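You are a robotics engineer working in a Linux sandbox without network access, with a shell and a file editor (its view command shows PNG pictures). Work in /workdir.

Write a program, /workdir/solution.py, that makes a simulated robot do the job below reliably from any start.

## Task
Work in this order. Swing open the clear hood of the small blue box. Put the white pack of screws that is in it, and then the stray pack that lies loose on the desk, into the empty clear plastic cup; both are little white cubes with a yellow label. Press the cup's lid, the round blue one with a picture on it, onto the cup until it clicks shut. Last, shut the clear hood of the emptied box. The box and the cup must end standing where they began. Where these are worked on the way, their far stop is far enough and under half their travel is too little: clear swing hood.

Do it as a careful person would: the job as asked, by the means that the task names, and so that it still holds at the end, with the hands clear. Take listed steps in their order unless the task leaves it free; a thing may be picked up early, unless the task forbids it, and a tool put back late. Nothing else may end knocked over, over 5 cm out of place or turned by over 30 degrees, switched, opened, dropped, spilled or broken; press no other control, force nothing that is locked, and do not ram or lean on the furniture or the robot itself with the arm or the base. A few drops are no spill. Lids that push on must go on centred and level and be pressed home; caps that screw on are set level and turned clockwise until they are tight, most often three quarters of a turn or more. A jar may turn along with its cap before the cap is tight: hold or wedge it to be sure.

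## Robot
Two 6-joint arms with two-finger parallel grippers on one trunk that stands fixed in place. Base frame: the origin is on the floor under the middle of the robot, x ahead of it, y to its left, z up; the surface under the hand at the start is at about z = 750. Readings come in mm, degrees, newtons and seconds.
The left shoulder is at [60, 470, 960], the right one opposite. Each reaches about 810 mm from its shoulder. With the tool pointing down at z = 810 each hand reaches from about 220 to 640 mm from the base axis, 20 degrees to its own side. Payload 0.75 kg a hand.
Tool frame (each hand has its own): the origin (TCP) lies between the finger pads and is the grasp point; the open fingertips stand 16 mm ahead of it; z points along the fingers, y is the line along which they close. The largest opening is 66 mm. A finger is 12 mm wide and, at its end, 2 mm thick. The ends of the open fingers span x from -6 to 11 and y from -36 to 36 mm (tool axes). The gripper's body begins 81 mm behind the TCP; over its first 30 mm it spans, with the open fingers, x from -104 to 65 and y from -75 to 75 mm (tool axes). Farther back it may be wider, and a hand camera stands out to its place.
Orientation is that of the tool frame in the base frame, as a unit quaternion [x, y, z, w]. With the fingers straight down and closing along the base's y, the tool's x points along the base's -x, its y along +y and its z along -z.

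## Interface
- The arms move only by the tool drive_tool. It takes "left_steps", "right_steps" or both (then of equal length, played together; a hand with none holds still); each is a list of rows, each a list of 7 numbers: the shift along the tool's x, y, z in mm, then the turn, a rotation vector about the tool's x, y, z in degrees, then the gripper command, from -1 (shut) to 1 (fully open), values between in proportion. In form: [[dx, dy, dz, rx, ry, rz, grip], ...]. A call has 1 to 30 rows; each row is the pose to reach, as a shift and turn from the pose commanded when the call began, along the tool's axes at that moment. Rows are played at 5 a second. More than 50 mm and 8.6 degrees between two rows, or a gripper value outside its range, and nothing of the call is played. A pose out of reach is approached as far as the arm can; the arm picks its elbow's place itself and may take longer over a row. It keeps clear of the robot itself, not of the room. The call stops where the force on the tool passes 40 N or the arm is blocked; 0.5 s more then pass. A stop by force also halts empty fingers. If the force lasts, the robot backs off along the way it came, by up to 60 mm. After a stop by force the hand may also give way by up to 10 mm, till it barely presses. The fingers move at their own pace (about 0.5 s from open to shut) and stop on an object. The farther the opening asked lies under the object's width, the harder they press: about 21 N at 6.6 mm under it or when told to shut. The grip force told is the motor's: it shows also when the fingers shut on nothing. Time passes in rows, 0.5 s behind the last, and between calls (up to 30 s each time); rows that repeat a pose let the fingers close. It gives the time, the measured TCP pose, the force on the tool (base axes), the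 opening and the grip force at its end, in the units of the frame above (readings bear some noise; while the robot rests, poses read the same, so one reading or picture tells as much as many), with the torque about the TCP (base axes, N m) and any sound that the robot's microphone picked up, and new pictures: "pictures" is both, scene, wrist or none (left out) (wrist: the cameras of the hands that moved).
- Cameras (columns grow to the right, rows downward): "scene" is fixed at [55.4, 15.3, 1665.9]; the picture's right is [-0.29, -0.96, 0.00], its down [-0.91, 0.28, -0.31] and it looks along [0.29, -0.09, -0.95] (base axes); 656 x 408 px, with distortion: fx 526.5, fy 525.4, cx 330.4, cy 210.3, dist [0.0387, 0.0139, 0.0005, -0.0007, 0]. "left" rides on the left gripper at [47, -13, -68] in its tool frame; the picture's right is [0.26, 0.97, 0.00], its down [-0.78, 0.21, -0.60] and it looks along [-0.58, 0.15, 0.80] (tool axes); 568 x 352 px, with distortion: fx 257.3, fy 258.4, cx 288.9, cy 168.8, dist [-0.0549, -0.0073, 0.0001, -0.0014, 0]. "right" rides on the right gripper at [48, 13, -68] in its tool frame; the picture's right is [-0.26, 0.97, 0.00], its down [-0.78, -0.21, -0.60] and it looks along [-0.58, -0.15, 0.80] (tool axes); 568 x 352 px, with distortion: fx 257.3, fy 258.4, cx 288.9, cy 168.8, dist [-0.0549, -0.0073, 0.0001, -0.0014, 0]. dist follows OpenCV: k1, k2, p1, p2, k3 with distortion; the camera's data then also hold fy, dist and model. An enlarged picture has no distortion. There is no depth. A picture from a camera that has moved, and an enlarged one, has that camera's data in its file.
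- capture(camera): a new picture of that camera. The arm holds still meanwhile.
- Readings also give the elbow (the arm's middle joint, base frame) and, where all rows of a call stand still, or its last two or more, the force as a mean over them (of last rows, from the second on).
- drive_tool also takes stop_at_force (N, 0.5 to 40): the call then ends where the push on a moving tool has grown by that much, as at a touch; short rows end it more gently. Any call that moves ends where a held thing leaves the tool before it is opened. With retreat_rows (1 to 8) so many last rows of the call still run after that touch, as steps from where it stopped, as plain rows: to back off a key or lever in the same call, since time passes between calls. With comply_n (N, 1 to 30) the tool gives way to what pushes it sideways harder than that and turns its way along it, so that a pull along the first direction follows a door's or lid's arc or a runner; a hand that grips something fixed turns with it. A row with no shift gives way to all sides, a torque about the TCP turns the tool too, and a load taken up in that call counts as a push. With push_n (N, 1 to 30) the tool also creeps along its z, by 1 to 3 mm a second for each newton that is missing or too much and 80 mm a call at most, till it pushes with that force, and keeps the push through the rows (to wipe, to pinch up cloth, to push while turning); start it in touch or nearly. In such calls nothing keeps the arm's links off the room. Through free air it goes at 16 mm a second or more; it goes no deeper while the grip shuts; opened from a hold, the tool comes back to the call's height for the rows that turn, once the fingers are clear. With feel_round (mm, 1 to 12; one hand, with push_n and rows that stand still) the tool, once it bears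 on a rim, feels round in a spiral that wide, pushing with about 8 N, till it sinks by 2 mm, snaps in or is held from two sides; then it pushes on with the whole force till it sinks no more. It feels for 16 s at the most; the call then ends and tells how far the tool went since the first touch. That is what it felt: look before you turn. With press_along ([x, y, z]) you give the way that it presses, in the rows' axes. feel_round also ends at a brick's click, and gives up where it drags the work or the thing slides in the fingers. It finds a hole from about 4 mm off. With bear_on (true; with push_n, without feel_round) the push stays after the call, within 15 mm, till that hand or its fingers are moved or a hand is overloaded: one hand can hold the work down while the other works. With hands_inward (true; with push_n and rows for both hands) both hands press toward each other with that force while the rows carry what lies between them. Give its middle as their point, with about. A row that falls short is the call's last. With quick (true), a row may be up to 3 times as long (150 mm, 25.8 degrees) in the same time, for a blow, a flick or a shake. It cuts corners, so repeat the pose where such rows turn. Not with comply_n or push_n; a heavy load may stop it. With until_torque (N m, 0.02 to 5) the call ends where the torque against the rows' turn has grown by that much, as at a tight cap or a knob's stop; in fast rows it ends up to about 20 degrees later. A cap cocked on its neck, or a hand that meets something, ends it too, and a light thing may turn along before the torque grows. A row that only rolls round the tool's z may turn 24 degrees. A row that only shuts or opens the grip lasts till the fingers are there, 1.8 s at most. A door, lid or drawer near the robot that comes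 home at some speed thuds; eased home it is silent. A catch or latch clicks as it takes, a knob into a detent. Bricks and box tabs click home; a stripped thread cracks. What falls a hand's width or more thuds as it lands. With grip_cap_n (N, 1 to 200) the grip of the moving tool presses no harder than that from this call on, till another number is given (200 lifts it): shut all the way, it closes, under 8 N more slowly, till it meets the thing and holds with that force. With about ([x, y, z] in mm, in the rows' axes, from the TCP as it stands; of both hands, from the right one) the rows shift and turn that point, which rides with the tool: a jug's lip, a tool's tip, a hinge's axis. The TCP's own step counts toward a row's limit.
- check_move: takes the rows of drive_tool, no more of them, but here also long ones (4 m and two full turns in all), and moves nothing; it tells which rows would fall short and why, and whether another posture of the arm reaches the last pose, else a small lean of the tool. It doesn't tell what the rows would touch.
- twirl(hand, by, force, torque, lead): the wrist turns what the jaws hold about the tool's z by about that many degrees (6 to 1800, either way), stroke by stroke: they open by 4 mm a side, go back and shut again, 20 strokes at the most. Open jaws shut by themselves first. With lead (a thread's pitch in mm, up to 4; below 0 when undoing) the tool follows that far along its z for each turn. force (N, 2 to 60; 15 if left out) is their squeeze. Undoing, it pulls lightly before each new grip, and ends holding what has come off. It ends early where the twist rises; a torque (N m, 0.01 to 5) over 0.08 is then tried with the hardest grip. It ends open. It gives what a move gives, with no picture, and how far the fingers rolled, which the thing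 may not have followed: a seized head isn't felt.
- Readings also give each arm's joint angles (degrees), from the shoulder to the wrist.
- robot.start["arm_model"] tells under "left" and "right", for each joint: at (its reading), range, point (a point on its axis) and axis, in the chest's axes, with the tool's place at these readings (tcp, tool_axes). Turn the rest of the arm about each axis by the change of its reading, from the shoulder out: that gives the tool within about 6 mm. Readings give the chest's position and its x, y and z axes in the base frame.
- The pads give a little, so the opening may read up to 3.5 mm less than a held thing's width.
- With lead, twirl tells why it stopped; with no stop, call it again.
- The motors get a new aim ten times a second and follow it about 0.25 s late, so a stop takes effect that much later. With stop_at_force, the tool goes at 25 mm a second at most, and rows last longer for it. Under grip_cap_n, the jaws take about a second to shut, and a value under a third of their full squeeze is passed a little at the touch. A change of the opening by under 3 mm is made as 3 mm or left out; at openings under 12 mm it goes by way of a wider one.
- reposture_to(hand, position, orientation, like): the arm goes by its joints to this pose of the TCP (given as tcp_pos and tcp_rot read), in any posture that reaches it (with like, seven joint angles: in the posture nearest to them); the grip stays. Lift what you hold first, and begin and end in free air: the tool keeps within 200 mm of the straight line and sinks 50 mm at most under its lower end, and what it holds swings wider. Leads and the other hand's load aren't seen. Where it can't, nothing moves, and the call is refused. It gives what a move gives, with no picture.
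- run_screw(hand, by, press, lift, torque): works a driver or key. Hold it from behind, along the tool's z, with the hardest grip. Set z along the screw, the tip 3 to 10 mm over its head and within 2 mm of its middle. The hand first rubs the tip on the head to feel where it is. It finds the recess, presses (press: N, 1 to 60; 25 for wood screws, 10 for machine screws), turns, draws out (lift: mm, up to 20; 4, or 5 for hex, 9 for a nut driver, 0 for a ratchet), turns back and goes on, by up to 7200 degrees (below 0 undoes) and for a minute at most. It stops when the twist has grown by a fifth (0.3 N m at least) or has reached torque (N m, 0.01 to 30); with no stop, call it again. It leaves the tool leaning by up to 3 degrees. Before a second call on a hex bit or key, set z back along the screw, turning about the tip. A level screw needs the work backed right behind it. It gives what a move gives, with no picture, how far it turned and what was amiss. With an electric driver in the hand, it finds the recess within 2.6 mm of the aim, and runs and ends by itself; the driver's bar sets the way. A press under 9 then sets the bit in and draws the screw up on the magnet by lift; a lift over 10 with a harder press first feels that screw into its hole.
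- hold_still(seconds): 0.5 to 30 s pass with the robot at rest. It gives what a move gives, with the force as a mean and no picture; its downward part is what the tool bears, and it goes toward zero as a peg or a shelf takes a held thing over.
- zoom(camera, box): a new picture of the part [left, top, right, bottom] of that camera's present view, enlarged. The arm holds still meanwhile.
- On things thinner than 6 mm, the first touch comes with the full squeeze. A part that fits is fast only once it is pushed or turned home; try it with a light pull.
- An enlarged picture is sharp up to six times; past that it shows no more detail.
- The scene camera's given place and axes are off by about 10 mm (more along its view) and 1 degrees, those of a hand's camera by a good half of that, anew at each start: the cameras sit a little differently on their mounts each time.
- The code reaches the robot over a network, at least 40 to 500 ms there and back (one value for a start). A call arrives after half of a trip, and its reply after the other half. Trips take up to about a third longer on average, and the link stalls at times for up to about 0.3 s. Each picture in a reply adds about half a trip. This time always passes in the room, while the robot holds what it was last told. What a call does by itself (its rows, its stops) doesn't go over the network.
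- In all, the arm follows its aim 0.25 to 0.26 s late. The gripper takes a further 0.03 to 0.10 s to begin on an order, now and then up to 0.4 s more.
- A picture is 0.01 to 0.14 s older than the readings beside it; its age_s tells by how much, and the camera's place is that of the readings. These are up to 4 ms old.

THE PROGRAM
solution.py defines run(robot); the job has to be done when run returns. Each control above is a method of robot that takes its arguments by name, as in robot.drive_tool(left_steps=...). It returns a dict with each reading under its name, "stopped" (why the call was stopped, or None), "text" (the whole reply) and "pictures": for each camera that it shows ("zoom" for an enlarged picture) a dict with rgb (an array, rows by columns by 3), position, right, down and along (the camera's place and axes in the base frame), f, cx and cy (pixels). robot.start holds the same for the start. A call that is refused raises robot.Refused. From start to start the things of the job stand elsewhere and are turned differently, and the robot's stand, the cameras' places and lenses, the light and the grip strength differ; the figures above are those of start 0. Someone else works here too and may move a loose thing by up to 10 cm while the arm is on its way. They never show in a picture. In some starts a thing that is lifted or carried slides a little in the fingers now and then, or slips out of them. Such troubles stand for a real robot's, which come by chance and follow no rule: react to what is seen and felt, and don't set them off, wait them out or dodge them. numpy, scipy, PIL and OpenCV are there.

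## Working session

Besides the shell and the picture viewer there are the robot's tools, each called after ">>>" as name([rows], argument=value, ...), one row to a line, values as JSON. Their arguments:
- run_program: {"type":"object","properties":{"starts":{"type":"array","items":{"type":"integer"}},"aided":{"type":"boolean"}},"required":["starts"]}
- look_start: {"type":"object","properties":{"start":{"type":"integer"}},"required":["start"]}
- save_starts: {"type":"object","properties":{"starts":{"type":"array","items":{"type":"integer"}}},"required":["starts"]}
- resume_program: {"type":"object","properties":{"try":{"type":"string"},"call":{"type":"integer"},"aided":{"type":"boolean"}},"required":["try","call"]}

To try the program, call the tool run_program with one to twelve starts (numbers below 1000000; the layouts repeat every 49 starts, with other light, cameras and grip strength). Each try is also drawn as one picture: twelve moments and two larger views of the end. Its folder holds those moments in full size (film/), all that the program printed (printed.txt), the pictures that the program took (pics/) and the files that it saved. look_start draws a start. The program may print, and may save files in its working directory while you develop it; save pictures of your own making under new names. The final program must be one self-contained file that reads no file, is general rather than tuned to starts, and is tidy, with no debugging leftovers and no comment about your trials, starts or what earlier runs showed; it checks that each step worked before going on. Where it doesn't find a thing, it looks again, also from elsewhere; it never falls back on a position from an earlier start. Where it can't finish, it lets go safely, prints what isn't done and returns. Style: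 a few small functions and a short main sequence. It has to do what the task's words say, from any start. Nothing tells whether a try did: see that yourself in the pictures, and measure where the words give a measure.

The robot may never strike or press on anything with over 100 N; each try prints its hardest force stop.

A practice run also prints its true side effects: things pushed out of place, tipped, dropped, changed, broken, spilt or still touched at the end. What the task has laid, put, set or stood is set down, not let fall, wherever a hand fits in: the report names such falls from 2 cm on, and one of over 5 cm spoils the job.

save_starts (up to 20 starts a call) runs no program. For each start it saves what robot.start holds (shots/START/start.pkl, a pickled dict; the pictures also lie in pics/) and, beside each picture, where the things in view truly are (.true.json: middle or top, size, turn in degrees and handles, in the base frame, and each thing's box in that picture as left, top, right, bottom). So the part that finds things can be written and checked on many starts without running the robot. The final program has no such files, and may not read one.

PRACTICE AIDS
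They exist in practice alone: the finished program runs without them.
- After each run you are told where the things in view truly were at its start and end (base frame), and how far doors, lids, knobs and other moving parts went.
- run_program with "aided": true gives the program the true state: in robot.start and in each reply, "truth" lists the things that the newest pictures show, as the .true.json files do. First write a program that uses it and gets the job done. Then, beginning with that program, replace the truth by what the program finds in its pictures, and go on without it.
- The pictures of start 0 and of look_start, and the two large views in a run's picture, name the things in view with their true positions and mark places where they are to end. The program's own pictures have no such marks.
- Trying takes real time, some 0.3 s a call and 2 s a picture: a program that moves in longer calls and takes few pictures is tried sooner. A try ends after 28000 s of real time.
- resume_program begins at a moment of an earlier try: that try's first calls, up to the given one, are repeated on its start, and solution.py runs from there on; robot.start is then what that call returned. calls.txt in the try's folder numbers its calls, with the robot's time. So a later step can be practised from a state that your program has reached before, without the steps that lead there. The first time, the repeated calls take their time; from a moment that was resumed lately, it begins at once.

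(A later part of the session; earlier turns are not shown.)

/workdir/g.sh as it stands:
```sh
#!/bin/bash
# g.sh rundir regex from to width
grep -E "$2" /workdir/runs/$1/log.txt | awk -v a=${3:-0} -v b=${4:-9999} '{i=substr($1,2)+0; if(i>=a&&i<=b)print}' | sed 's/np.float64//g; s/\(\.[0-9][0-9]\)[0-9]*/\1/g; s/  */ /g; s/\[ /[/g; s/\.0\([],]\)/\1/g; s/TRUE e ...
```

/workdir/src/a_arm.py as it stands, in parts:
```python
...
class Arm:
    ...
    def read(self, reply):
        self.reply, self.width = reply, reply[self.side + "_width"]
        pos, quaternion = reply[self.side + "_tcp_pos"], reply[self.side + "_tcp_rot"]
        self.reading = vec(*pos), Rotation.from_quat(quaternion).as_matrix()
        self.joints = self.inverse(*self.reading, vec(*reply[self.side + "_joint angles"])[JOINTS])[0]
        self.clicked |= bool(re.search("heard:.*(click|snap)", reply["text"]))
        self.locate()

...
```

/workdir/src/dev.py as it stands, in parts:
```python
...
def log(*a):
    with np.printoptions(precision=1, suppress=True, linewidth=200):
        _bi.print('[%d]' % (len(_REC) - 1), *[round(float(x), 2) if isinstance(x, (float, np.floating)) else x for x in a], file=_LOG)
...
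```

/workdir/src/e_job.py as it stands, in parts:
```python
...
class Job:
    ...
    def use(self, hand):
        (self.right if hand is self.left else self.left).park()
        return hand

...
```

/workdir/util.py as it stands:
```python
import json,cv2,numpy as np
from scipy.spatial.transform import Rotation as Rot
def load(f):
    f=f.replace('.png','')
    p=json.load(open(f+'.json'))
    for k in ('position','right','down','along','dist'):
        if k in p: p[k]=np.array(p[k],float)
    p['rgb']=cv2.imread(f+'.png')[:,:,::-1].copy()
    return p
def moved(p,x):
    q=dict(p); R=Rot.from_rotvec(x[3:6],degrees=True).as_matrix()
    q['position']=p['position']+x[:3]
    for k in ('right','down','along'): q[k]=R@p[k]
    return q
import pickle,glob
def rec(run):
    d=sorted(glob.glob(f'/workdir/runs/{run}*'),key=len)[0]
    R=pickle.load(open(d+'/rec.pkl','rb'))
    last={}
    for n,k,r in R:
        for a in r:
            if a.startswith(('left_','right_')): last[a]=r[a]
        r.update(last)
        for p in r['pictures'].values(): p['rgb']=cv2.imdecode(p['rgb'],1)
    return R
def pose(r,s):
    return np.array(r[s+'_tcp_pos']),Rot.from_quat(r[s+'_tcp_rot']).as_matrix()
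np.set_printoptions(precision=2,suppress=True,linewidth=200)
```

```bash
cd /workdir && ls runs/052_start1154 | head -20; python - <<'E'
import pickle
r=pickle.load(open('runs/052_start1154/rec.pkl','rb'))
print(type(r), len(r))
print(type(r[0]), r[0].keys() if hasattr(r[0],'keys') else [type(x) for x in r[0]])
E
sed -n 250,262p runs/052_start1154/calls.txt | cut -c1-300
```

```text
calls.txt
film
film.png
log.txt
pics
printed.txt
rec.pkl
solution.py
<class 'list'> 521
<class 'tuple'> [<class 'str'>, <class 'dict'>, <class 'dict'>]
250 512.5 s drive_tool
251 513.8 s drive_tool
252 515.1 s drive_tool
253 516.5 s drive_tool
254 517.8 s drive_tool
255 519.1 s drive_tool
256 520.5 s drive_tool
257 522.3 s drive_tool
258 523.6 s drive_tool
259 524.9 s drive_tool
260 526.9 s drive_tool
261 530.6 s drive_tool
262 535.2 s drive_tool
```

```bash
cd /workdir && python - <<'E'
import pickle, numpy as np
np.set_printoptions(precision=1,suppress=True,linewidth=200)
r=pickle.load(open('runs/052_start1154/rec.pkl','rb'))
for i in list(range(253,262))+list(range(288,303)):
    n,k,x=r[i]
    rows=k.get('right_steps')
    print(i,n, 'rows',len(rows) if rows else None, np.array(rows[-1]) if rows else '', np.array(x['right_tcp_pos']), np.array(x['right_contact_force']), x['stopped'], np.array(x['right_joint angles']))
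print(r[256][2]['text'])
print(r[257][2]['text'][:900])
E
```

```text
253 drive_tool rows 3 [ 1.6 -0.2  3.7  0.   0.5 -0.4 -0.1] [ 428.  -130.3  861.6] [ 7.7  7.7 25.8] None [41.3 34.7  0.  77.1  3.8 67.5  0.7]
254 drive_tool rows 3 [ 1.6  0.2  3.7  0.   0.5 -0.  -0.1] [ 428.1 -130.6  861.3] [10.9 10.5 28.7] None [41.3 34.7  0.  77.2  3.8 67.5  0.7]
255 drive_tool rows 3 [ 1.5 -0.2  3.7  0.   0.5  0.  -0.1] [ 426.9 -131.5  861.2] [ 3.2  2.2 28.6] None [41.3 34.7  0.  77.2  3.8 67.8  0.7]
256 drive_tool rows 3 [-1.5 -0.1  2.4  0.  -0.4  0.  -0.1] [ 428.3 -130.4  861.3] [ 9.9  8.3 34.7] None [41.3 34.7  0.  77.2  3.8 67.4  0.7]
257 drive_tool rows 3 [ 3.6 -0.6  2.4  0.   1.1  0.1 -0.1] [ 427.5 -131.   863.1] [0.9 0.6 1.2] None [41.3 34.6  0.  77.1  3.7 67.9  0.8]
258 drive_tool rows 3 [-1.5 -0.1  2.4  0.  -0.4  0.  -0.1] [ 428.6 -130.2  863.5] [-2.5 -1.2  2.7] None [41.3 34.6  0.  77.   3.8 67.6  0.8]
259 drive_tool rows 3 [-10.6   2.  -33.6  -0.2  -3.8  -0.2  -0.1] [ 434.2 -125.3  877.8] [ 5.2  5.7 -6. ] None [41.3 33.7  0.  75.7  3.7 68.   0.8]
260 drive_tool rows 6 [ -8.8   3.5 -69.   -0.2  -3.9  -0.4  -0.1] [ 436.9 -124.2  942.6] [-1.5 -0.1 -9.6] None [41.1 28.4  0.  72.   3.8 73.5  0.8]
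261 drive_tool rows 15 [ 212.4    0.3 -105.5    0.1    1.9    3.3    1. ] [ 271.4 -269.8 1034. ] [11.3  9.3  5.8] None [ 40.9 -16.7   0.  112.9   3.8  77.6   3.8]
288 drive_tool rows 10 [-118.5   -5.9   54.4    0.    -1.    -2.3    1. ] [ 411.1 -145.6  988.2] [-15.8 -14.5  -7.1] None [41.2 20.7  0.  75.6  3.6 78.6  0.7]
289 drive_tool rows 3 [ 5.9 -1.7  3.7  0.   1.5 -0.1  1. ] [ 410.8 -148.2  988. ] [-3.3 -1.8  2. ] None [41.  20.8  0.  75.5  3.6 79.3  0.1]Traceback (most recent call last):
  File "<stdin>", line 7, in <module>
KeyError: 'right_tcp_pos'
```

```bash
cd /workdir && grep -E '^\[(24[5-9]|25[0-9]|26[0-9]|28[5-9]|29[0-9]|30[0-3])\]' runs/052_start1154/log.txt | cut -c1-230
```

```text
[245] right move [ 428.8 -143.8  893. ] err [-0.5 -1.1 -1.7] [ 0.   0.3 -0.1] F [-16.2 -14.   -2.2] w 66.1
[246] right sight shut cup [ 431.  -141.8  844.3] [-1.7  4.4 -0. ] [] 0.85
[246]    -> [ 431.4 -141.2  843. ] off [ 0.3 -0.   0.4 -3.6  0.5 -3.9] TRUE err [  1.4 -10.2] 
[247] right move [ 433.7 -138.9  874. ] err [ 0.  -1.   0.3] [-0.2  0.2 -0. ] F [-15.1 -14.5   0.7] w 30.1
[248] right move [ 433.7 -138.9  862. ] err [-0.3  1.7  0. ] [-0.   0.1  0.1] F [4.6 2.6 6.9] w 30.1
[249] press 4 [-0.2  2.7  0.9] [ 9.8  8.1 15.6] [('screws', [428.0, -130.0, 802.0], 7), ('lid', [430.0, -130.0, 841.0], 5)]
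[250] press 8 [-2.3  0.3  0.9] [ 2.6  4.1 16.3] [('screws', [427.0, -132.0, 803.0], 6), ('lid', [428.0, -132.0, 841.0], 4)]
[251] press 12 [-1.   1.   0.4] [ 8.   8.2 20.6] [('screws', [428.0, -132.0, 802.0], 7), ('lid', [430.0, -131.0, 841.0], 5)]
[252] press 16 [-2.5 -0.1  0.5] [ 8.3  9.  24.5] [('screws', [427.0, -133.0, 802.0], 6), ('lid', [428.0, -133.0, 841.0], 4)]
[253] press 19 [-2.5 -0.6  0.5] [ 7.7  7.7 25.8] [('screws', [427.0, -133.0, 802.0], 6), ('lid', [428.0, -133.0, 841.0], 4)]
[254] press 22 [-2.4 -0.9  0.2] [10.9 10.5 28.7] [('screws', [427.0, -133.0, 802.0], 6), ('lid', [428.0, -133.0, 841.0], 4)]
[255] press 25 [-3.6 -1.8  0.1] [ 3.2  2.2 28.6] [('screws', [426.0, -134.0, 802.0], 6), ('lid', [427.0, -134.0, 841.0], 4)]
[256] press 27 [-2.2 -0.7  0.2] [ 9.9  8.3 34.7] [('screws', [426.0, -133.0, 802.0], 7), ('lid', [428.0, -133.0, 840.0], 5)]
[257] press 29 [-3.  -1.3  2. ] [0.9 0.6 1.2] [('screws', [426.0, -134.0, 803.0], 6), ('lid', [428.0, -134.0, 842.0], 4)]
[258] press 31 [-1.9 -0.5  2.4] [-2.5 -1.2  2.7] [('screws', [427.0, -133.0, 803.0], 7), ('lid', [429.0, -133.0, 842.0], 6)]
[260] right move [ 433.7 -138.9  899. ] err [ 7.   5.5 41.1] [ 3.6 -3.8 -0.4] F [-1.5 -0.1 -9.6] w 30.1
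[260] TROUBLE the lid does not click [('hood', 72.0, [530.0, 66.0, 788.0]), ('screws', [426.0, -135.0, 781.0], 7), ('cup', [425.0, -135.0, 795.0], 0), ('screws', [427.0, -134.0, 803.0], 7), ('lid', [429.0, -133.0, 842.0], 5)]
[261] right swing [ 277.4 -277.9 1010.1] err [-1.2 -2.1 21.4] low 952.17
[262] right swing [ 280.2 -600.1 1040.1] err [-9.3 -0.2 -1. ] low 1032.03
[263] right move [ 280.2 -600.1 1040.1] err [-7.7  1.8 -3.8] [ 5.1 -2.7 -0.5] F [-8.4  5.6 -8.3] w 66.1
[285] right swing [ 323.  -226.2 1010. ] err [-2.8  0.7 26.4] low 1010.0
[286] right move [ 323.  -226.2 1010. ] err [-1.6 -0.8 26.4] [ 3.  -3.3  0.1] F [-0.7  0.9  5.2] w 66.1
[287] right sight shut cup [ 431.7 -143.3  843. ] [-2.3  3.9 -0. ] [] 0.8
[287]    -> [ 431.9 -141.1  843. ] off [ 0.3  0.1  0.2 -3.6  0.4 -4.5] TRUE err [ 2.9 -8.1] 
[288] right swing [ 415.  -158.2  953. ] err [ 0.9  3.8 32.8] low 953.0
[289] right move [ 415.  -158.2  953. ] err [ 0.6  1.2 32.6] [ 2.5 -2.8  0.1] F [-3.3 -1.8  2. ] w 66.1
[290] right sight shut cup [ 431.  -142.   843.9] [-2.   4.3 -0. ] [] 0.85
[290]    -> [ 430.9 -142.1  843. ] off [ 0.3 -0.   0.4 -3.5  0.2 -4.4] TRUE err [ 1.9 -9.1] 
[291] right move [ 430.9 -142.1  898. ] err [ 1.9  6.1 33.8] [ 2.5 -2.7 -0.1] F [-13.  -13.3  -2.2] w 66.1
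[292] right sight shut cup [ 430.8 -142.1  843.9] [-2.  4. -0.] [] 0.87
[292]    -> [ 431.1 -141.8  843. ] off [ 0.3 -0.   0.4 -3.5  0.1 -4.4] TRUE err [ 2.1 -8.8] 
[293] right move [ 416.5 -156.6  867. ] err [ 4.8  5.8 20.7] [ 2.  -2.1  0.5] F [11.8 12.1  2.3] w 66.1
[294] right move [ 416.5 -156.6  850. ] err [ 7.3  6.7 31.5] [ 2.6 -2.9 -0.3] F [1.8 1.2 5.8] w 66.1
[295] right move [ 416.5 -156.6  850. ] err [ 7.2  6.8 29.2] [ 2.6 -2.9 -0.3] F [-5.3 -6.   2.7] w 66.1
[296] right move [ 416.5 -156.6  850. ] err [ 5.5  5.5 29.9] [ 2.3 -2.5 -0. ] F [-0.8 -1.7  3.7] w 66.1
[297] right move [ 416.5 -156.6  850. ] err [ 6.9  6.5 30.7] [ 2.7 -3.   0. ] F [4.  3.6 6.1] w 66.1
[298] right sight shut cup [ 431.  -141.8  843.8] [-1.9  3.8 -0.1] [] 0.81
[298]    -> [ 431.3 -141.5  843. ] off [ 0.3 -0.   0.4 -3.5  0.  -4.4] TRUE err [ 2.3 -8.5] 
[299] right move [ 433.5 -139.3  850. ] err [ 6.5  9.  34. ] [ 2.9 -3.1  0. ] F [-13.8 -13.   -1. ] w 66.1
[300] right grip 0 16 -> 0.0 6.6
[300] TROUBLE the lid is not in the fingers [('hood', 72.0, [530.0, 66.0, 788.0]), ('screws', [426.0, -135.0, 781.0], 7), ('cup', [425.0, -135.0, 795.0], 0), ('screws', [427.0, -134.0, 803.0], 7), ('lid', [429.0, -133.0, 842.0], 5
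[301] right move [ 437.1 -132.   943.3] err [ 3.4  2.2 29.4] [ 2.4 -3.  -0.1] F [-1.6 -0.3 -8.9] w 0.0
[302] right swing [ 276.3 -276.7 1010.1] err [-1.  -1.7 18. ] low 981.16
[303] right swing [ 280.2 -600.1 1040.1] err [-7.6  0.8 -4. ] low 1028.92
```

```bash
cd /workdir && python - <<'E'
import pickle, numpy as np
r=pickle.load(open('runs/052_start1154/rec.pkl','rb'))
for i in (255,256,257,258): print(i, r[i][2]['text'][:700].replace('\n',' | '), '\n')
E
cat > /tmp/texts.py <<'E'
import pickle, glob, re, collections
c=collections.Counter()
ex={}
for f in sorted(glob.glob('/workdir/runs/0[45]*_start*/rec.pkl'))[-60:]:
    try: r=pickle.load(open(f,'rb'))
    except Exception as e: continue
    for i,(n,k,x) in enumerate(r):
        if n!='drive_tool': continue
        for l in x['text'].split('\n'):
            if re.match(r'(time|left_|right_|chest)',l): continue
            key=re.sub(r'-?\d+(\.\d+)?','#',l)[:170]
            c[key]+=1; ex[key]=(f.split('/')[-2],i)
for k,v in c.most_common(): print(v,k,ex[k])
E
timeout 500 python /tmp/texts.py
```

```text
255 time: 519.1 | left_tcp_pos: [248.2, 437.5, 1039.9] | left_tcp_rot: [0.085, 0.996, -0.016, -0.024] | left_contact_force: [-0.2, -0.1, 0.2] | left_moment: [-0.02, 0.01, -0.03] | left_width: 66.1 | left_gripper_force: 0.2 | left_joint angles: [7.7, -30.2, 0.0, 122.1, 2.0, 90.9, -2.2] | left_elbow: [-39.2, 483.0, 1248.9] | right_tcp_pos: [426.9, -131.5, 861.2] | right_tcp_rot: [-0.334, 0.942, 0.029, -0.009] | right_contact_force: [3.2, 2.2, 28.6] | right_moment: [0.05, -0.09, 0.03] | right_width: 30.1 | right_gripper_force: 0.1 | right_joint angles: [41.3, 34.7, 0.0, 77.2, 3.8, 67.8, 0.7] | right_elbow: [224.9, -325.1, 1172.9] | right joints allow a turn about the tool's z of: [170.0, -170.0] | chest position: [-0.1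, 0.0, 960.1] | c 

256 time: 520.5 | left_tcp_pos: [248.3, 437.5, 1039.9] | left_tcp_rot: [0.085, 0.996, -0.016, -0.024] | left_contact_force: [0.4, 0.8, 0.7] | left_moment: [-0.01, 0.02, -0.03] | left_width: 66.1 | left_gripper_force: 0.1 | left_joint angles: [7.7, -30.2, 0.0, 122.1, 2.0, 90.9, -2.2] | left_elbow: [-39.2, 483.0, 1248.9] | right_tcp_pos: [428.3, -130.4, 861.3] | right_tcp_rot: [-0.335, 0.942, 0.031, -0.005] | right_contact_force: [9.9, 8.3, 34.7] | right_moment: [-0.66, 0.55, 0.16] | right_width: 30.1 | right_gripper_force: 0.2 | right_joint angles: [41.3, 34.7, 0.0, 77.2, 3.8, 67.4, 0.7] | right_elbow: [224.9, -325.1, 1172.9] | right joints allow a turn about the tool's z of: [170.0, -170.0] | chest position: [-0.2, 0.0, 960.1] | che 

257 time: 522.3 | left_tcp_pos: [248.3, 437.5, 1039.9] | left_tcp_rot: [0.085, 0.996, -0.016, -0.024] | left_contact_force: [0.4, 0.5, -0.1] | left_moment: [0.03, 0.01, -0.01] | left_width: 66.1 | left_gripper_force: 0.2 | left_joint angles: [7.7, -30.2, 0.0, 122.1, 2.0, 90.9, -2.2] | left_elbow: [-39.2, 483.0, 1248.9] | right_tcp_pos: [427.5, -131.0, 863.1] | right_tcp_rot: [-0.334, 0.942, 0.03, -0.007] | right_contact_force: [0.9, 0.6, 1.2] | right_moment: [0.27, -0.2, -0.02] | right_width: 30.1 | right_gripper_force: 0.1 | right_joint angles: [41.3, 34.6, 0.0, 77.1, 3.7, 67.9, 0.8] | right_elbow: [224.9, -325.1, 1172.9] | right joints allow a turn about the tool's z of: [170.0, -170.0] | chest position: [0.2, -0.1, 960.1] | chest 

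258 time: 523.6 | left_tcp_pos: [248.3, 437.5, 1039.9] | left_tcp_rot: [0.085, 0.996, -0.016, -0.024] | left_contact_force: [0.0, 0.1, 0.1] | left_moment: [-0.02, 0.0, -0.05] | left_width: 66.1 | left_gripper_force: 0.0 | left_joint angles: [7.7, -30.2, 0.0, 122.1, 2.0, 90.9, -2.2] | left_elbow: [-39.2, 483.0, 1248.9] | right_tcp_pos: [428.6, -130.2, 863.5] | right_tcp_rot: [-0.334, 0.942, 0.031, -0.004] | right_contact_force: [-2.5, -1.2, 2.7] | right_moment: [0.14, -0.21, -0.03] | right_width: 30.1 | right_gripper_force: 0.2 | right_joint angles: [41.3, 34.6, 0.0, 77.0, 3.8, 67.6, 0.8] | right_elbow: [224.9, -325.1, 1172.9] | right joints allow a turn about the tool's z of: [170.0, -170.0] | chest position: [0.2, -0.1, 960.1] | ch 

4240 right joints allow a turn about the tool's z of: [#, #] ('052_start1165', 322)
4053 left joints allow a turn about the tool's z of: [#, #] ('052_start1165', 387)
793 stops so far: #, the hardest at # N ('052_start1165', 387)
23 heard: snap ('052_start1165', 314)
23 heard: click ('052_start1165', 353)
17 stopped in row # (left hand): the held thing left the tool; the commanded pose is now the measured one ('052_start1153', 360)
3 stopped in row # (left hand): the force on the tool passed its limit at # N (the readings are from after the stop); the commanded pose is now the measured one ('052_start1154', 69)
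2 right hand out of reach, approached as far as the arm can: row # (row #: the arm would meet the robot's body; short by # mm and # degrees) ('040_start502', 203)
2 stopped in row # (right hand): the force on the tool passed its limit at # N (the readings are from after the stop); the commanded pose is now the measured one ('052_start1165', 224)
```

```bash
cd /workdir && python - <<'E'
import pickle, numpy as np
r=pickle.load(open('runs/052_start1154/rec.pkl','rb'))
for i in (256,257,258): print(i, r[i][2]['text'][780:].replace('\n',' | '), '\n', [k for k in r[i][2].keys() if not k.startswith(('left','right'))])
r=pickle.load(open('runs/052_start1165/rec.pkl','rb'))
print(r[224][2]['text'][:200], r[224][2]['text'][-250:])
E
cat runs/052_start1154/printed.txt | cut -c1-200; ./g.sh 052_start1165 'press|STOP|SOUND|TROUBLE|probe|lid ' 200 330 200
```

```text
256  so far: 1, the hardest at 40 N 
 ['stopped', 'text', 'time', 'chest position', 'chest axes', 'stops so far', 'truth', 'pictures']
257 hardest at 40 N 
 ['stopped', 'text', 'time', 'chest position', 'chest axes', 'stops so far', 'truth', 'pictures']
258 he hardest at 40 N 
 ['stopped', 'text', 'time', 'chest position', 'chest axes', 'stops so far', 'truth', 'pictures']
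time: 458.8
left_tcp_pos: [260.1, 450.1, 1034.9]
left_tcp_rot: [0.082, 0.996, 0.018, -0.007]
left_contact_force: [-0.3, -0.1, 0.6]
left_moment: [0.0, -0.03, -0.02]
left_width: 66.0
left_gripper_force:  0.0, 0.0001], [0.0, 1.0, 0.0], [-0.0001, 0.0, 1.0]]
stops so far: 1, the hardest at 40 N
stopped in row 3 (right hand): the force on the tool passed its limit at 40 N (the readings are from after the stop); the commanded pose is now the measured one
Trouble: the lid does not click
Trouble: the lid is not in the fingers
Trouble: the lid is not in the fingers
Trouble: the lid is not in the fingers
Trouble: the lid is not in the fingers
Trouble: the lid is not in the fingers
Not done: press the lid onto the cup, bring the cup back, shut the hood, leave the cup where it began
[207] probe [-0.4 -1. -0.8] [-1.4 -3.2 9.3]
[208] lid [1.1 -0.3 4.1] [5.2 10.8 -3.4] 61.6 [('hood', 72, [512, 125, 788]), ('screws', [354, -20, 782], 1), ('cup', [354, -20, 795], 0), ('screws', [355, -21, 804], 1), ('lid', [356, -20, 846], 0)]
[219] press 4 [1.6 0.7 2.6] [10.2 17.6 15.9] [('screws', [362, -19, 803], 2), ('lid', [355, -27, 841], 7)]
[220] press 8 [0.1 -1. 2.6] [-5.2 -9.6 12.1] [('screws', [361, -20, 803], 3), ('lid', [353, -28, 841], 9)]
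[221] press 12 [0.7 -0.1 2.6] [7. 11.9 20.7] [('screws', [361, -20, 803], 2), ('lid', [354, -27, 841], 8)]
[222] press 16 [0.5 -0.6 2.5] [6. 9. 23.2] [('screws', [361, -20, 803], 3), ('lid', [354, -28, 841], 8)]
[223] press 19 [-0.3 -1.3 2.2] [4.6 6.3 25.6] [('screws', [361, -20, 803], 3), ('lid', [353, -29, 841], 8)]
[224] STOPPED stopped in row 3 (right hand): the force on the tool passed its limit at 40 N (the readings are from after the stop); the commanded pose is now the measured one
[224] TROUBLE the right arm was stopped: stopped in row 3 (right hand): the force on the tool passed its limit at 40 N (the readings are from after the stop); the commanded pose is now the measured on
[237] survey lid 866.0 [344.8 -23.9 863.7] [18.7 21.1 27. 62.8 77.8 79.1] e [-7.2 3.1] 
[283] right sight lid [395. -119.3 755.5] [0.4 -0.1 0. ] [] 0.86
[285] right sight lid [395.5 -119. 755.4] [0.3 -0.3 0. ] [] 0.87
[288] right sight lid [395.9 -118.5 755.2] [0.1 0. 0. ] [] 0.8
[300] probe [0.1 -0.4 -1.8] [7.4 12.4 15.3]
[301] lid [1.4 1.7 1.1] [-3.5 -6.9 -6.6] 60.9 [('hood', 72, [512, 125, 788]), ('screws', [359, -19, 781], 2), ('cup', [359, -19, 795], 0), ('screws', [359, -21, 803], 2), ('lid', [360, -18, 843], 0)]
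[310] press 4 [-0.6 -0.3 0.6] [-8.1 -13.4 6.9] [('screws', [362, -17, 803], 3), ('lid', [361, -17, 841], 0)]
[311] press 8 [-0.1 0.8 0.7] [-1.3 -1. 12.5] [('screws', [363, -16, 802], 3), ('lid', [362, -16, 841], 0)]
[312] press 12 [-1. -0.3 0.4] [6.2 11.3 20.3] [('screws', [363, -17, 802], 4), ('lid', [361, -17, 840], 0)]
[313] press 16 [-1. -0.4 0.3] [5.7 10.7 23.4] [('screws', [363, -17, 802], 4), ('lid', [361, -17, 840], 0)]
[314] SOUND heard: snap
[314] press 19 [-0.8 -0.7 -0.8] [9.5 16. 26.6] [('screws', [363, -17, 802], 4), ('lid', [361, -17, 839], 0)]
```

```bash
cd /workdir && cat > t30.py <<'E'
import pickle, glob, numpy as np
from scipy.spatial.transform import Rotation as R
np.set_printoptions(precision=1,suppress=True,linewidth=200)
out=[]
for f in sorted(glob.glob('/workdir/runs/0[345]*_start*/rec.pkl'))[-70:]:
    try: r=pickle.load(open(f,'rb'))
    except Exception as e: continue
    if 'resum' in open(f.replace('rec.pkl','printed.txt')).read(): pass
    if r[0][2]['time']>1: continue
    aim={s:(np.array(r[0][2][s+'_tcp_pos'],float),R.from_quat(r[0][2][s+'_tcp_rot']).as_matrix()) for s in ('left','right')}
    for i,(n,k,x) in enumerate(r):
        if n!='drive_tool': continue
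        for s in aim:
            rows=k.get(s+'_steps')
            if not rows: continue
            p,m=aim[s]; row=np.array(rows[-1])
            aim[s]=p+m@row[:3], m@R.from_rotvec(row[3:6],degrees=True).as_matrix()
            rd=np.array(x[s+'_tcp_pos'],float),R.from_quat(x[s+'_tcp_rot']).as_matrix()
            if x['stopped'] or 'out of reach' in x['text']: aim[s]=rd
            out.append((f.split('/')[-2],i,s,rd[0][2]-aim[s][0][2],*x[s+'_contact_force'], rd[0][2]))
pickle.dump(out,open('v/t30.pkl','wb'))
a=np.array([o[3:] for o in out])
import matplotlib; matplotlib.use('Agg'); import matplotlib.pyplot as plt
plt.figure(figsize=(9,6)); 
left=np.array([o[2]=='left' for o in out])
plt.plot(a[left,0],a[left,3],'.',ms=2); plt.plot(a[~left,0],a[~left,3],'.',ms=2); plt.grid(); plt.xlabel('reading - aim z'); plt.ylabel('Fz'); plt.savefig('v/a.png',dpi=80)
import collections
c=collections.defaultdict(list)
for o in out:
    if o[3]>18 and o[6]<0.3*o[3]: c[o[0],o[2]].append((o[1],round(o[3]),round(o[6])))
for k,v in c.items(): print(k,len(v),v[:5])
E
timeout 550 python t30.py
```

```text
Traceback (most recent call last):
  File "/workdir/t30.py", line 23, in <module>
    import matplotlib; matplotlib.use('Agg'); import matplotlib.pyplot as plt
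    ^^^^^^^^^^^^^^^^^
ModuleNotFoundError: No module named 'matplotlib'
```

```bash
cd /workdir && cat > t31.py <<'E'
import pickle, numpy as np, collections
out=pickle.load(open('v/t30.pkl','rb'))
c=collections.defaultdict(list)
for o in out:
    if o[3]>15 and o[6]<0.3*o[3]: c[o[0],o[2]].append((o[1],round(o[3]),round(o[6])))
for k,v in c.items(): print(k,len(v),v[:5])
for side in ('left','right'):
  a=np.array([o[3:] for o in out if o[2]==side and '1154' not in o[0]])
  for lo in range(0,60,5):
    b=a[(a[:,0]>=lo)&(a[:,0]<lo+5)]
    if len(b): print(side,lo,len(b),np.percentile(b[:,3],[0,2,50,98,100]).round(1))
E
python t31.py
```

```text
('052_start1154', 'right') 94 [(257, 43, 1), (258, 46, 3), (259, 27, -6), (260, 23, -10), (261, 20, 6)]
left 0 2517 [-9.6 -7.4 -0.2  7.9 10.9]
left 5 1485 [-8.3 -3.4  5.6  8.3 12.3]
left 10 166 [ 1.4  3.6  6.  11.9 14.8]
left 15 78 [ 8.8  9.1 11.8 16.6 17.4]
left 20 158 [10.2 10.8 13.7 18.1 20.9]
left 25 204 [10.6 11.9 15.6 21.  24. ]
left 30 179 [13.5 14.4 17.6 23.2 25.2]
left 35 124 [15.1 15.9 19.  31.3 32.1]
left 40 70 [17.3 17.7 19.3 30.5 31.8]
left 45 12 [17.8 18.1 20.1 32.6 32.6]
left 50 9 [30.3 30.3 31.2 34.  34.3]
left 55 8 [31.  31.1 33.  35.  35.2]
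right 0 2419 [-11.   -7.1  -0.3   7.2   9.6]
right 5 1591 [-6.3 -1.2  5.6  8.7 15.9]
right 10 119 [-1.3  1.3 10.1 16.5 17.2]
right 15 74 [ 5.5  6.4 13.6 19.9 20.8]
right 20 28 [11.6 11.7 16.4 21.5 21.8]
right 25 21 [13.8 14.  19.8 25.5 25.5]
right 30 12 [17.2 17.3 23.3 28.7 28.9]
right 35 9 [20.  20.  26.6 31.3 31.4]
right 40 3 [25.  25.1 27.8 35.3 35.6]
```

```bash
cd /workdir && cat mk11.py ed.py; diff <(sed -n '/^def lay_lid/,/^def take_lid_off/p' bak/src_045/e_job.py) <(sed -n '/^def lay_lid/,/^def take_lid_off/p' src/e_job.py)
```

```text
import pickle,sys
m=pickle.load(open('shots/8/start.pkl','rb'))['arm_model']
src=''.join(l for l in open('src/a_arm.py') if '#DBG' not in l)
open('solution.py','w').write(src+'''
def show(h,w):
    T={t['name']:t for t in h.robot.zoom(camera='right',box=[100,0,500,300])['truth']}
    print(w,h.pos.round(1),h.reply['right_contact_force'],h.width,[(T[n]['centre'],T[n]['tilt']) for n in('blue cup lid','clear water cup') if n in T])
def run(robot):
    robot.start['arm_model']=%r
    robot.start.setdefault('chest position',[0,0,960]); robot.start.setdefault('text','')
    h=Arm(robot,'right'); h.opening=0
    s=-h.jacobian[2]/STIFFNESS
    h.aim=h.forward(h.joints+np.where(s>0.005,FRICTION[1],np.where(s<-0.005,FRICTION[-1],0))+s)[:2]
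    show(h,'begin')
    %s
    show(h,'before')
    h.grip(OPEN)
    show(h,'open')
    back=unit(at_height(h.rot[:,0],0))
    h.move(h.pos+24*back,step=5); h.move(h.pos+40*UP,step=8)
    show(h,'away')
'''%(m,sys.argv[1]))
def sub(path, old, new):
    s=open(path).read(); assert s.count(old)==1,(path,s.count(old),old[:60]); open(path,'w').write(s.replace(old,new))
def func(path, name, new):
    """replace a top-level function"""
    import re
    s=open(path).read(); m=re.search(r'^def %s\(.*?(?=\n\n\n|\Z)'%name, s, re.S|re.M); assert m,name
    open(path,'w').write(s[:m.start()]+new.strip('\n')+('\n' if m.end()==len(s) else '')+s[m.end():])
J='/workdir/src/e_job.py'; C='/workdir/src/c_things.py'; H='/workdir/src/d_hand.py'; A='/workdir/src/a_arm.py'; B='/workdir/src/b_see.py'
27c27
<     hand.follow([(seat, rot)] * 2, 1)
---
>     hand.move(hand.pos + 1.5 * UP)      # let go under load, the lid could spring off
```

```bash
cd /workdir && cat t27.py t28.py; ls runs | tail -40 | tr '\n' ' '
```

```text
import glob,sys,re
from util import *
for d in sorted(glob.glob('runs/0[34]*')):
    try: L=open(d+'/log.txt').read().split('\n')
    except Exception: continue
    ids=[int(re.match(r'\D*(\d+)',l)[1]) for l in L if re.match(r'\S+ +(\S+ +)?lid ',l)]
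    if not ids: continue
    R=pickle.load(open(d+'/rec.pkl','rb'))
    def st(i):
        r=R[i][2]; T={t['name']:t for t in r.get('truth') or []}
        l,c=T.get('blue cup lid'),T.get('clear water cup')
        return '-' if not(l and c) else '%s z%d t%d'%((np.array(l['centre'])-c['centre'])[:2].astype(int),l['centre'][2],l['tilt'])
    for i in ids:
        j=next((k for k in range(i+1,len(R)) if R[k][0]=='zoom'),i)
        r=R[i][2]; g=R[i+1][2]
        if 'right_contact_force' not in r or 'right_tcp_pos' not in g: continue
        print(d[5:],i,'Fz %.0f'%r['right_contact_force'][2],'sink %.1f'%(r['right_tcp_pos'][2]-g['right_tcp_pos'][2]),'w',r['right_width'],st(i),'->',st(j))
import glob,sys,re
from util import *
def num(s): return np.array(re.findall(r'-?\d+\.?\d*',s),float)
X=[]
for d in sorted(glob.glob('runs/0[34]*')):
    try: L=open(d+'/log.txt').read().split('\n')
    except Exception: continue
    ks=[k for k,l in enumerate(L) if re.match(r'\S+ probe ',l)]
    if not ks: continue
    R=pickle.load(open(d+'/rec.pkl','rb'))
    for k in ks:
        i=int(num(L[k])[0]); r=R[i][2]; T={t['name']:t for t in r.get('truth') or []}
        l,c=T.get('blue cup lid'),T.get('clear water cup')
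        if not(l and c): continue
        h=max(j for j in range(k) if ' held ' in L[j])
        mv=[num(x.split('err')[1])[:3] for x in L[h:k] if ' move ' in x]
        off=(np.array(l['centre'])-c['centre'])[:2]; pr=num(L[k])[1:4]
        X.append((d[5:].replace('_start',' '),len(mv)-1,mv[-2],mv[-1],pr,off,l['centre'][2],l['tilt']))
for x in X:
    if np.abs(x[5]).max()>=2 or np.hypot(*x[4][:2])>1.8 or x[6]>841: print(*x)
A=np.array([np.r_[x[2],x[3],x[4],x[5]] for x in X]); print(len(A),'mean',A.mean(0),'\nsd',A.std(0)); print('tries',np.bincount([x[1] for x in X]))
print('corr',[np.corrcoef(A[:,k+a],A[:,9+a])[0,1].round(2) for k in(0,3,6) for a in (0,1)])
042_start572 042_start576 042_start579 042_start580 042_start585 043_start31 044_start492 045_start1041 045_start1054 045_start1057 045_start1063 045_start1071 045_start1072 045_start1074 045_start1076 046_start1078 046_start1079 046_start1080 046_start1081 046_start1082 046_start1084 046_start1085 046_start1086 046_start1087 046_start1088 046_start1089 046_start1091 047_start1086 048_start1086 049_start1086 050_start1086 051_start1086 052_start1086 052_start1089 052_start1129 052_start1151 052_start1153 052_start1154 052_start1163 052_start1165 
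```

```bash
cd /workdir && timeout 550 python t27.py | awk '{print}' | cut -c1-110 | tail -64; python - <<'E'
from util import *
import glob
for d in sorted(glob.glob('runs/04[56]*'))[:1]: print(d, os.listdir(d) if 'os' in dir() else '')
E
```

```text
030_start11 192 Fz 6 sink 1.2 w 61.8 [-1  0] z841 t0 -> [0 0] z841 t0
030_start14 245 Fz 8 sink 0.9 w 61.4 [0 0] z841 t0 -> [0 0] z841 t0
030_start46 216 Fz 5 sink 0.9 w 61.2 [0 0] z841 t1 -> [1 0] z841 t0
031_start1 202 Fz 6 sink 2.6 w 61.8 [ 0 -1] z841 t1 -> [0 0] z841 t0
031_start14 173 Fz 5 sink 1.9 w 61.2 [1 0] z841 t0 -> [0 0] z841 t0
031_start15 213 Fz 7 sink -0.4 w 61.8 [0 0] z841 t0 -> [0 1] z841 t0
031_start22 218 Fz 1 sink 1.2 w 61.8 [0 0] z840 t0 -> [0 0] z840 t0
031_start27 194 Fz 6 sink 1.2 w 61.8 [ 0 -1] z841 t0 -> [ 0 -1] z841 t0
032_start3 167 Fz 8 sink 0.0 w 61.8 [0 1] z841 t0 -> [0 1] z841 t0
032_start31 243 Fz 6 sink 3.8 w 61.8 [0 0] z841 t0 -> [0 0] z841 t0
032_start33 186 Fz 13 sink -0.5 w 61.9 [0 0] z841 t1 -> [ 0 -1] z841 t0
032_start36 276 Fz 4 sink 0.8 w 61.9 [-1  0] z840 t1 -> [0 0] z840 t0
032_start6 196 Fz 8 sink 3.1 w 61.6 [1 0] z841 t1 -> [0 1] z841 t0
033_start17 168 Fz 5 sink 1.5 w 61.7 [ 0 -1] z842 t1 -> [0 0] z841 t0
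033_start21 214 Fz 9 sink 2.3 w 61.0 [0 0] z841 t1 -> [-1  0] z841 t0
033_start30 190 Fz 8 sink -0.2 w 61.3 [0 1] z841 t1 -> [0 0] z841 t0
033_start32 218 Fz 2 sink 0.3 w 61.5 [0 0] z841 t0 -> [-1 -1] z841 t0
033_start35 212 Fz 6 sink 1.1 w 61.7 [-1  0] z841 t0 -> [-1  0] z841 t0
033_start41 199 Fz 8 sink 5.3 w 61.6 [0 0] z841 t0 -> [0 0] z841 t0
033_start44 256 Fz 6 sink -0.2 w 61.8 [0 1] z841 t1 -> [0 0] z841 t0
033_start48 204 Fz 2 sink -0.5 w 61.4 [ 0 -2] z841 t1 -> [0 0] z841 t0
035_start39 358 Fz 7 sink 2.1 w 61.7 [ 0 -1] z841 t1 -> [0 0] z841 t0
036_start10 314 Fz 7 sink 0.4 w 61.5 [0 0] z841 t1 -> [0 0] z841 t0
038_start11 365 Fz 7 sink 2.9 w 61.8 [0 0] z841 t1 -> [ 0 -1] z841 t0
038_start13 261 Fz 7 sink -0.3 w 61.8 [0 0] z841 t0 -> [0 0] z841 t0
038_start48 297 Fz 12 sink -0.5 w 61.4 [0 0] z841 t1 -> [ 0 -1] z841 t0
039_start490 193 Fz 8 sink 4.4 w 61.7 [0 2] z843 t2 -> [-1  2] z841 t0
039_start516 209 Fz 5 sink 1.5 w 61.9 [1 0] z840 t0 -> [0 0] z840 t0
039_start519 256 Fz 2 sink 1.2 w 61.4 [ 0 -1] z841 t1 -> [0 0] z841 t0
039_start527 193 Fz 2 sink 0.9 w 61.4 [0 0] z840 t0 -> [0 0] z840 t0
039_start528 221 Fz 6 sink 0.4 w 61.8 [0 0] z840 t0 -> [0 0] z840 t0
039_start530 207 Fz 2 sink -0.1 w 61.9 [ 0 -1] z841 t0 -> [-1 -1] z841 t0
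040_start498 184 Fz 2 sink 0.6 w 61.8 [0 0] z841 t0 -> [-1  0] z841 t0
040_start506 186 Fz 8 sink -0.3 w 61.7 [ 0 -1] z841 t1 -> [0 0] z841 t0
041_start494 182 Fz 3 sink 0.7 w 61.7 [ 0 -1] z841 t0 -> [0 0] z841 t0
041_start497 199 Fz 8 sink -0.2 w 61.9 [1 1] z841 t0 -> [0 0] z841 t0
041_start499 211 Fz 6 sink -0.4 w 61.7 [0 0] z841 t0 -> [0 0] z841 t0
041_start502 217 Fz 7 sink 1.8 w 61.9 [ 0 -1] z841 t1 -> [0 0] z841 t0
041_start514 257 Fz 5 sink 3.4 w 61.9 [ 0 -1] z842 t1 -> [0 0] z840 t0
042_start492 221 Fz 9 sink 1.1 w 61.8 [-1 -1] z841 t0 -> [0 0] z841 t0
042_start557 182 Fz 5 sink 1.7 w 61.7 [-1  0] z841 t0 -> [0 0] z841 t0
042_start558 187 Fz 3 sink 0.2 w 61.7 [-1 -1] z842 t1 -> [-1  0] z841 t0
042_start559 198 Fz 2 sink 1.9 w 61.8 [0 0] z841 t1 -> [-1  0] z841 t0
042_start562 184 Fz 8 sink -0.1 w 61.5 [0 0] z841 t0 -> [0 0] z841 t0
042_start572 197 Fz 13 sink 0.9 w 61.8 [ 0 -2] z842 t3 -> [ 0 -5] z842 t6
042_start572 285 Fz 3 sink 0.9 w 61.1 [0 0] z841 t0 -> [0 0] z841 t0
042_start576 203 Fz 10 sink 2.0 w 61.7 [-1  1] z840 t1 -> [0 0] z840 t0
042_start579 273 Fz 3 sink -0.1 w 61.3 [0 0] z841 t0 -> [0 0] z841 t0
042_start580 273 Fz 8 sink 4.9 w 61.5 [0 0] z841 t0 -> [0 0] z841 t0
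042_start585 236 Fz 7 sink 1.1 w 61.4 [-1  0] z841 t1 -> [0 0] z841 t0
runs/045_start1041 
```

```bash
cd /workdir && python - <<'E'
import glob,re,numpy as np
def num(s): return np.array(re.findall(r'-?\d+\.?\d*',s),float)
out=[];snap=[]
for d in sorted(glob.glob('runs/0[345]*')):
    try: L=open(d+'/log.txt').read().split('\n')
    except Exception: continue
    for k,l in enumerate(L):
        if ' press 4 ' in l:
            s=[x for x in L[:k] if 'sight shut cup' in x][-1]
            n=num(s); 
            ps=[]
            for x in L[k:]:
                if ' press ' in x: ps.append(num(x)[1])
                elif 'SOUND' in x or 'STOP' in x: pass
                else: break
            ok=any('snap' in x for x in L[k:k+len(ps)+2])
            out.append((round(float(np.hypot(n[4],n[5])),1),float(n[3]),ps[-1],ok,d[5:]))
out.sort()
print([ (o[0],int(o[2])) for o in out if o[3]])
print([o for o in out if not o[3]])
print([o for o in out if o[3]][-5:])
E
```

```text
[(0.1, 12), (0.1, 12), (0.4, 12), (0.4, 12), (0.5, 16), (0.5, 12), (0.5, 12), (0.6, 16), (0.6, 8), (0.6, 8), (0.7, 16), (0.7, 19), (0.8, 16), (0.9, 16), (0.9, 12), (0.9, 12), (0.9, 16), (1.0, 12), (1.0, 16), (1.0, 12), (1.1, 16), (1.1, 12), (1.1, 16), (1.2, 22), (1.2, 16), (1.3, 16), (1.3, 19), (1.3, 12), (1.4, 8), (1.4, 12), (1.4, 8), (1.4, 12), (1.4, 8), (1.5, 19), (1.5, 8), (1.5, 19), (1.5, 12), (1.6, 19), (1.8, 8), (1.8, 16), (1.9, 16), (2.0, 8), (2.2, 16)]
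[(0.7, 843.0, np.float64(4.0), False, '041_start494'), (1.0, 845.2, np.float64(4.0), False, '031_start14'), (1.2, 844.0, np.float64(4.0), False, '032_start6'), (1.3, 842.8, np.float64(4.0), False, '040_start498'), (1.7, 845.2, np.float64(4.0), False, '033_start41'), (4.7, 844.3, np.float64(31.0), False, '052_start1154'), (6.4, 843.6, np.float64(31.0), False, '052_start1089'), (6.7, 845.2, np.float64(19.0), False, '052_start1165'), (7.1, 845.5, np.float64(22.0), False, '042_start572')]
[(1.8, 843.2, np.float64(8.0), True, '039_start530'), (1.8, 844.3, np.float64(16.0), True, '031_start1'), (1.9, 844.7, np.float64(16.0), True, '032_start33'), (2.0, 844.8, np.float64(8.0), True, '042_start580'), (2.2, 844.4, np.float64(16.0), True, '033_start30')]
```

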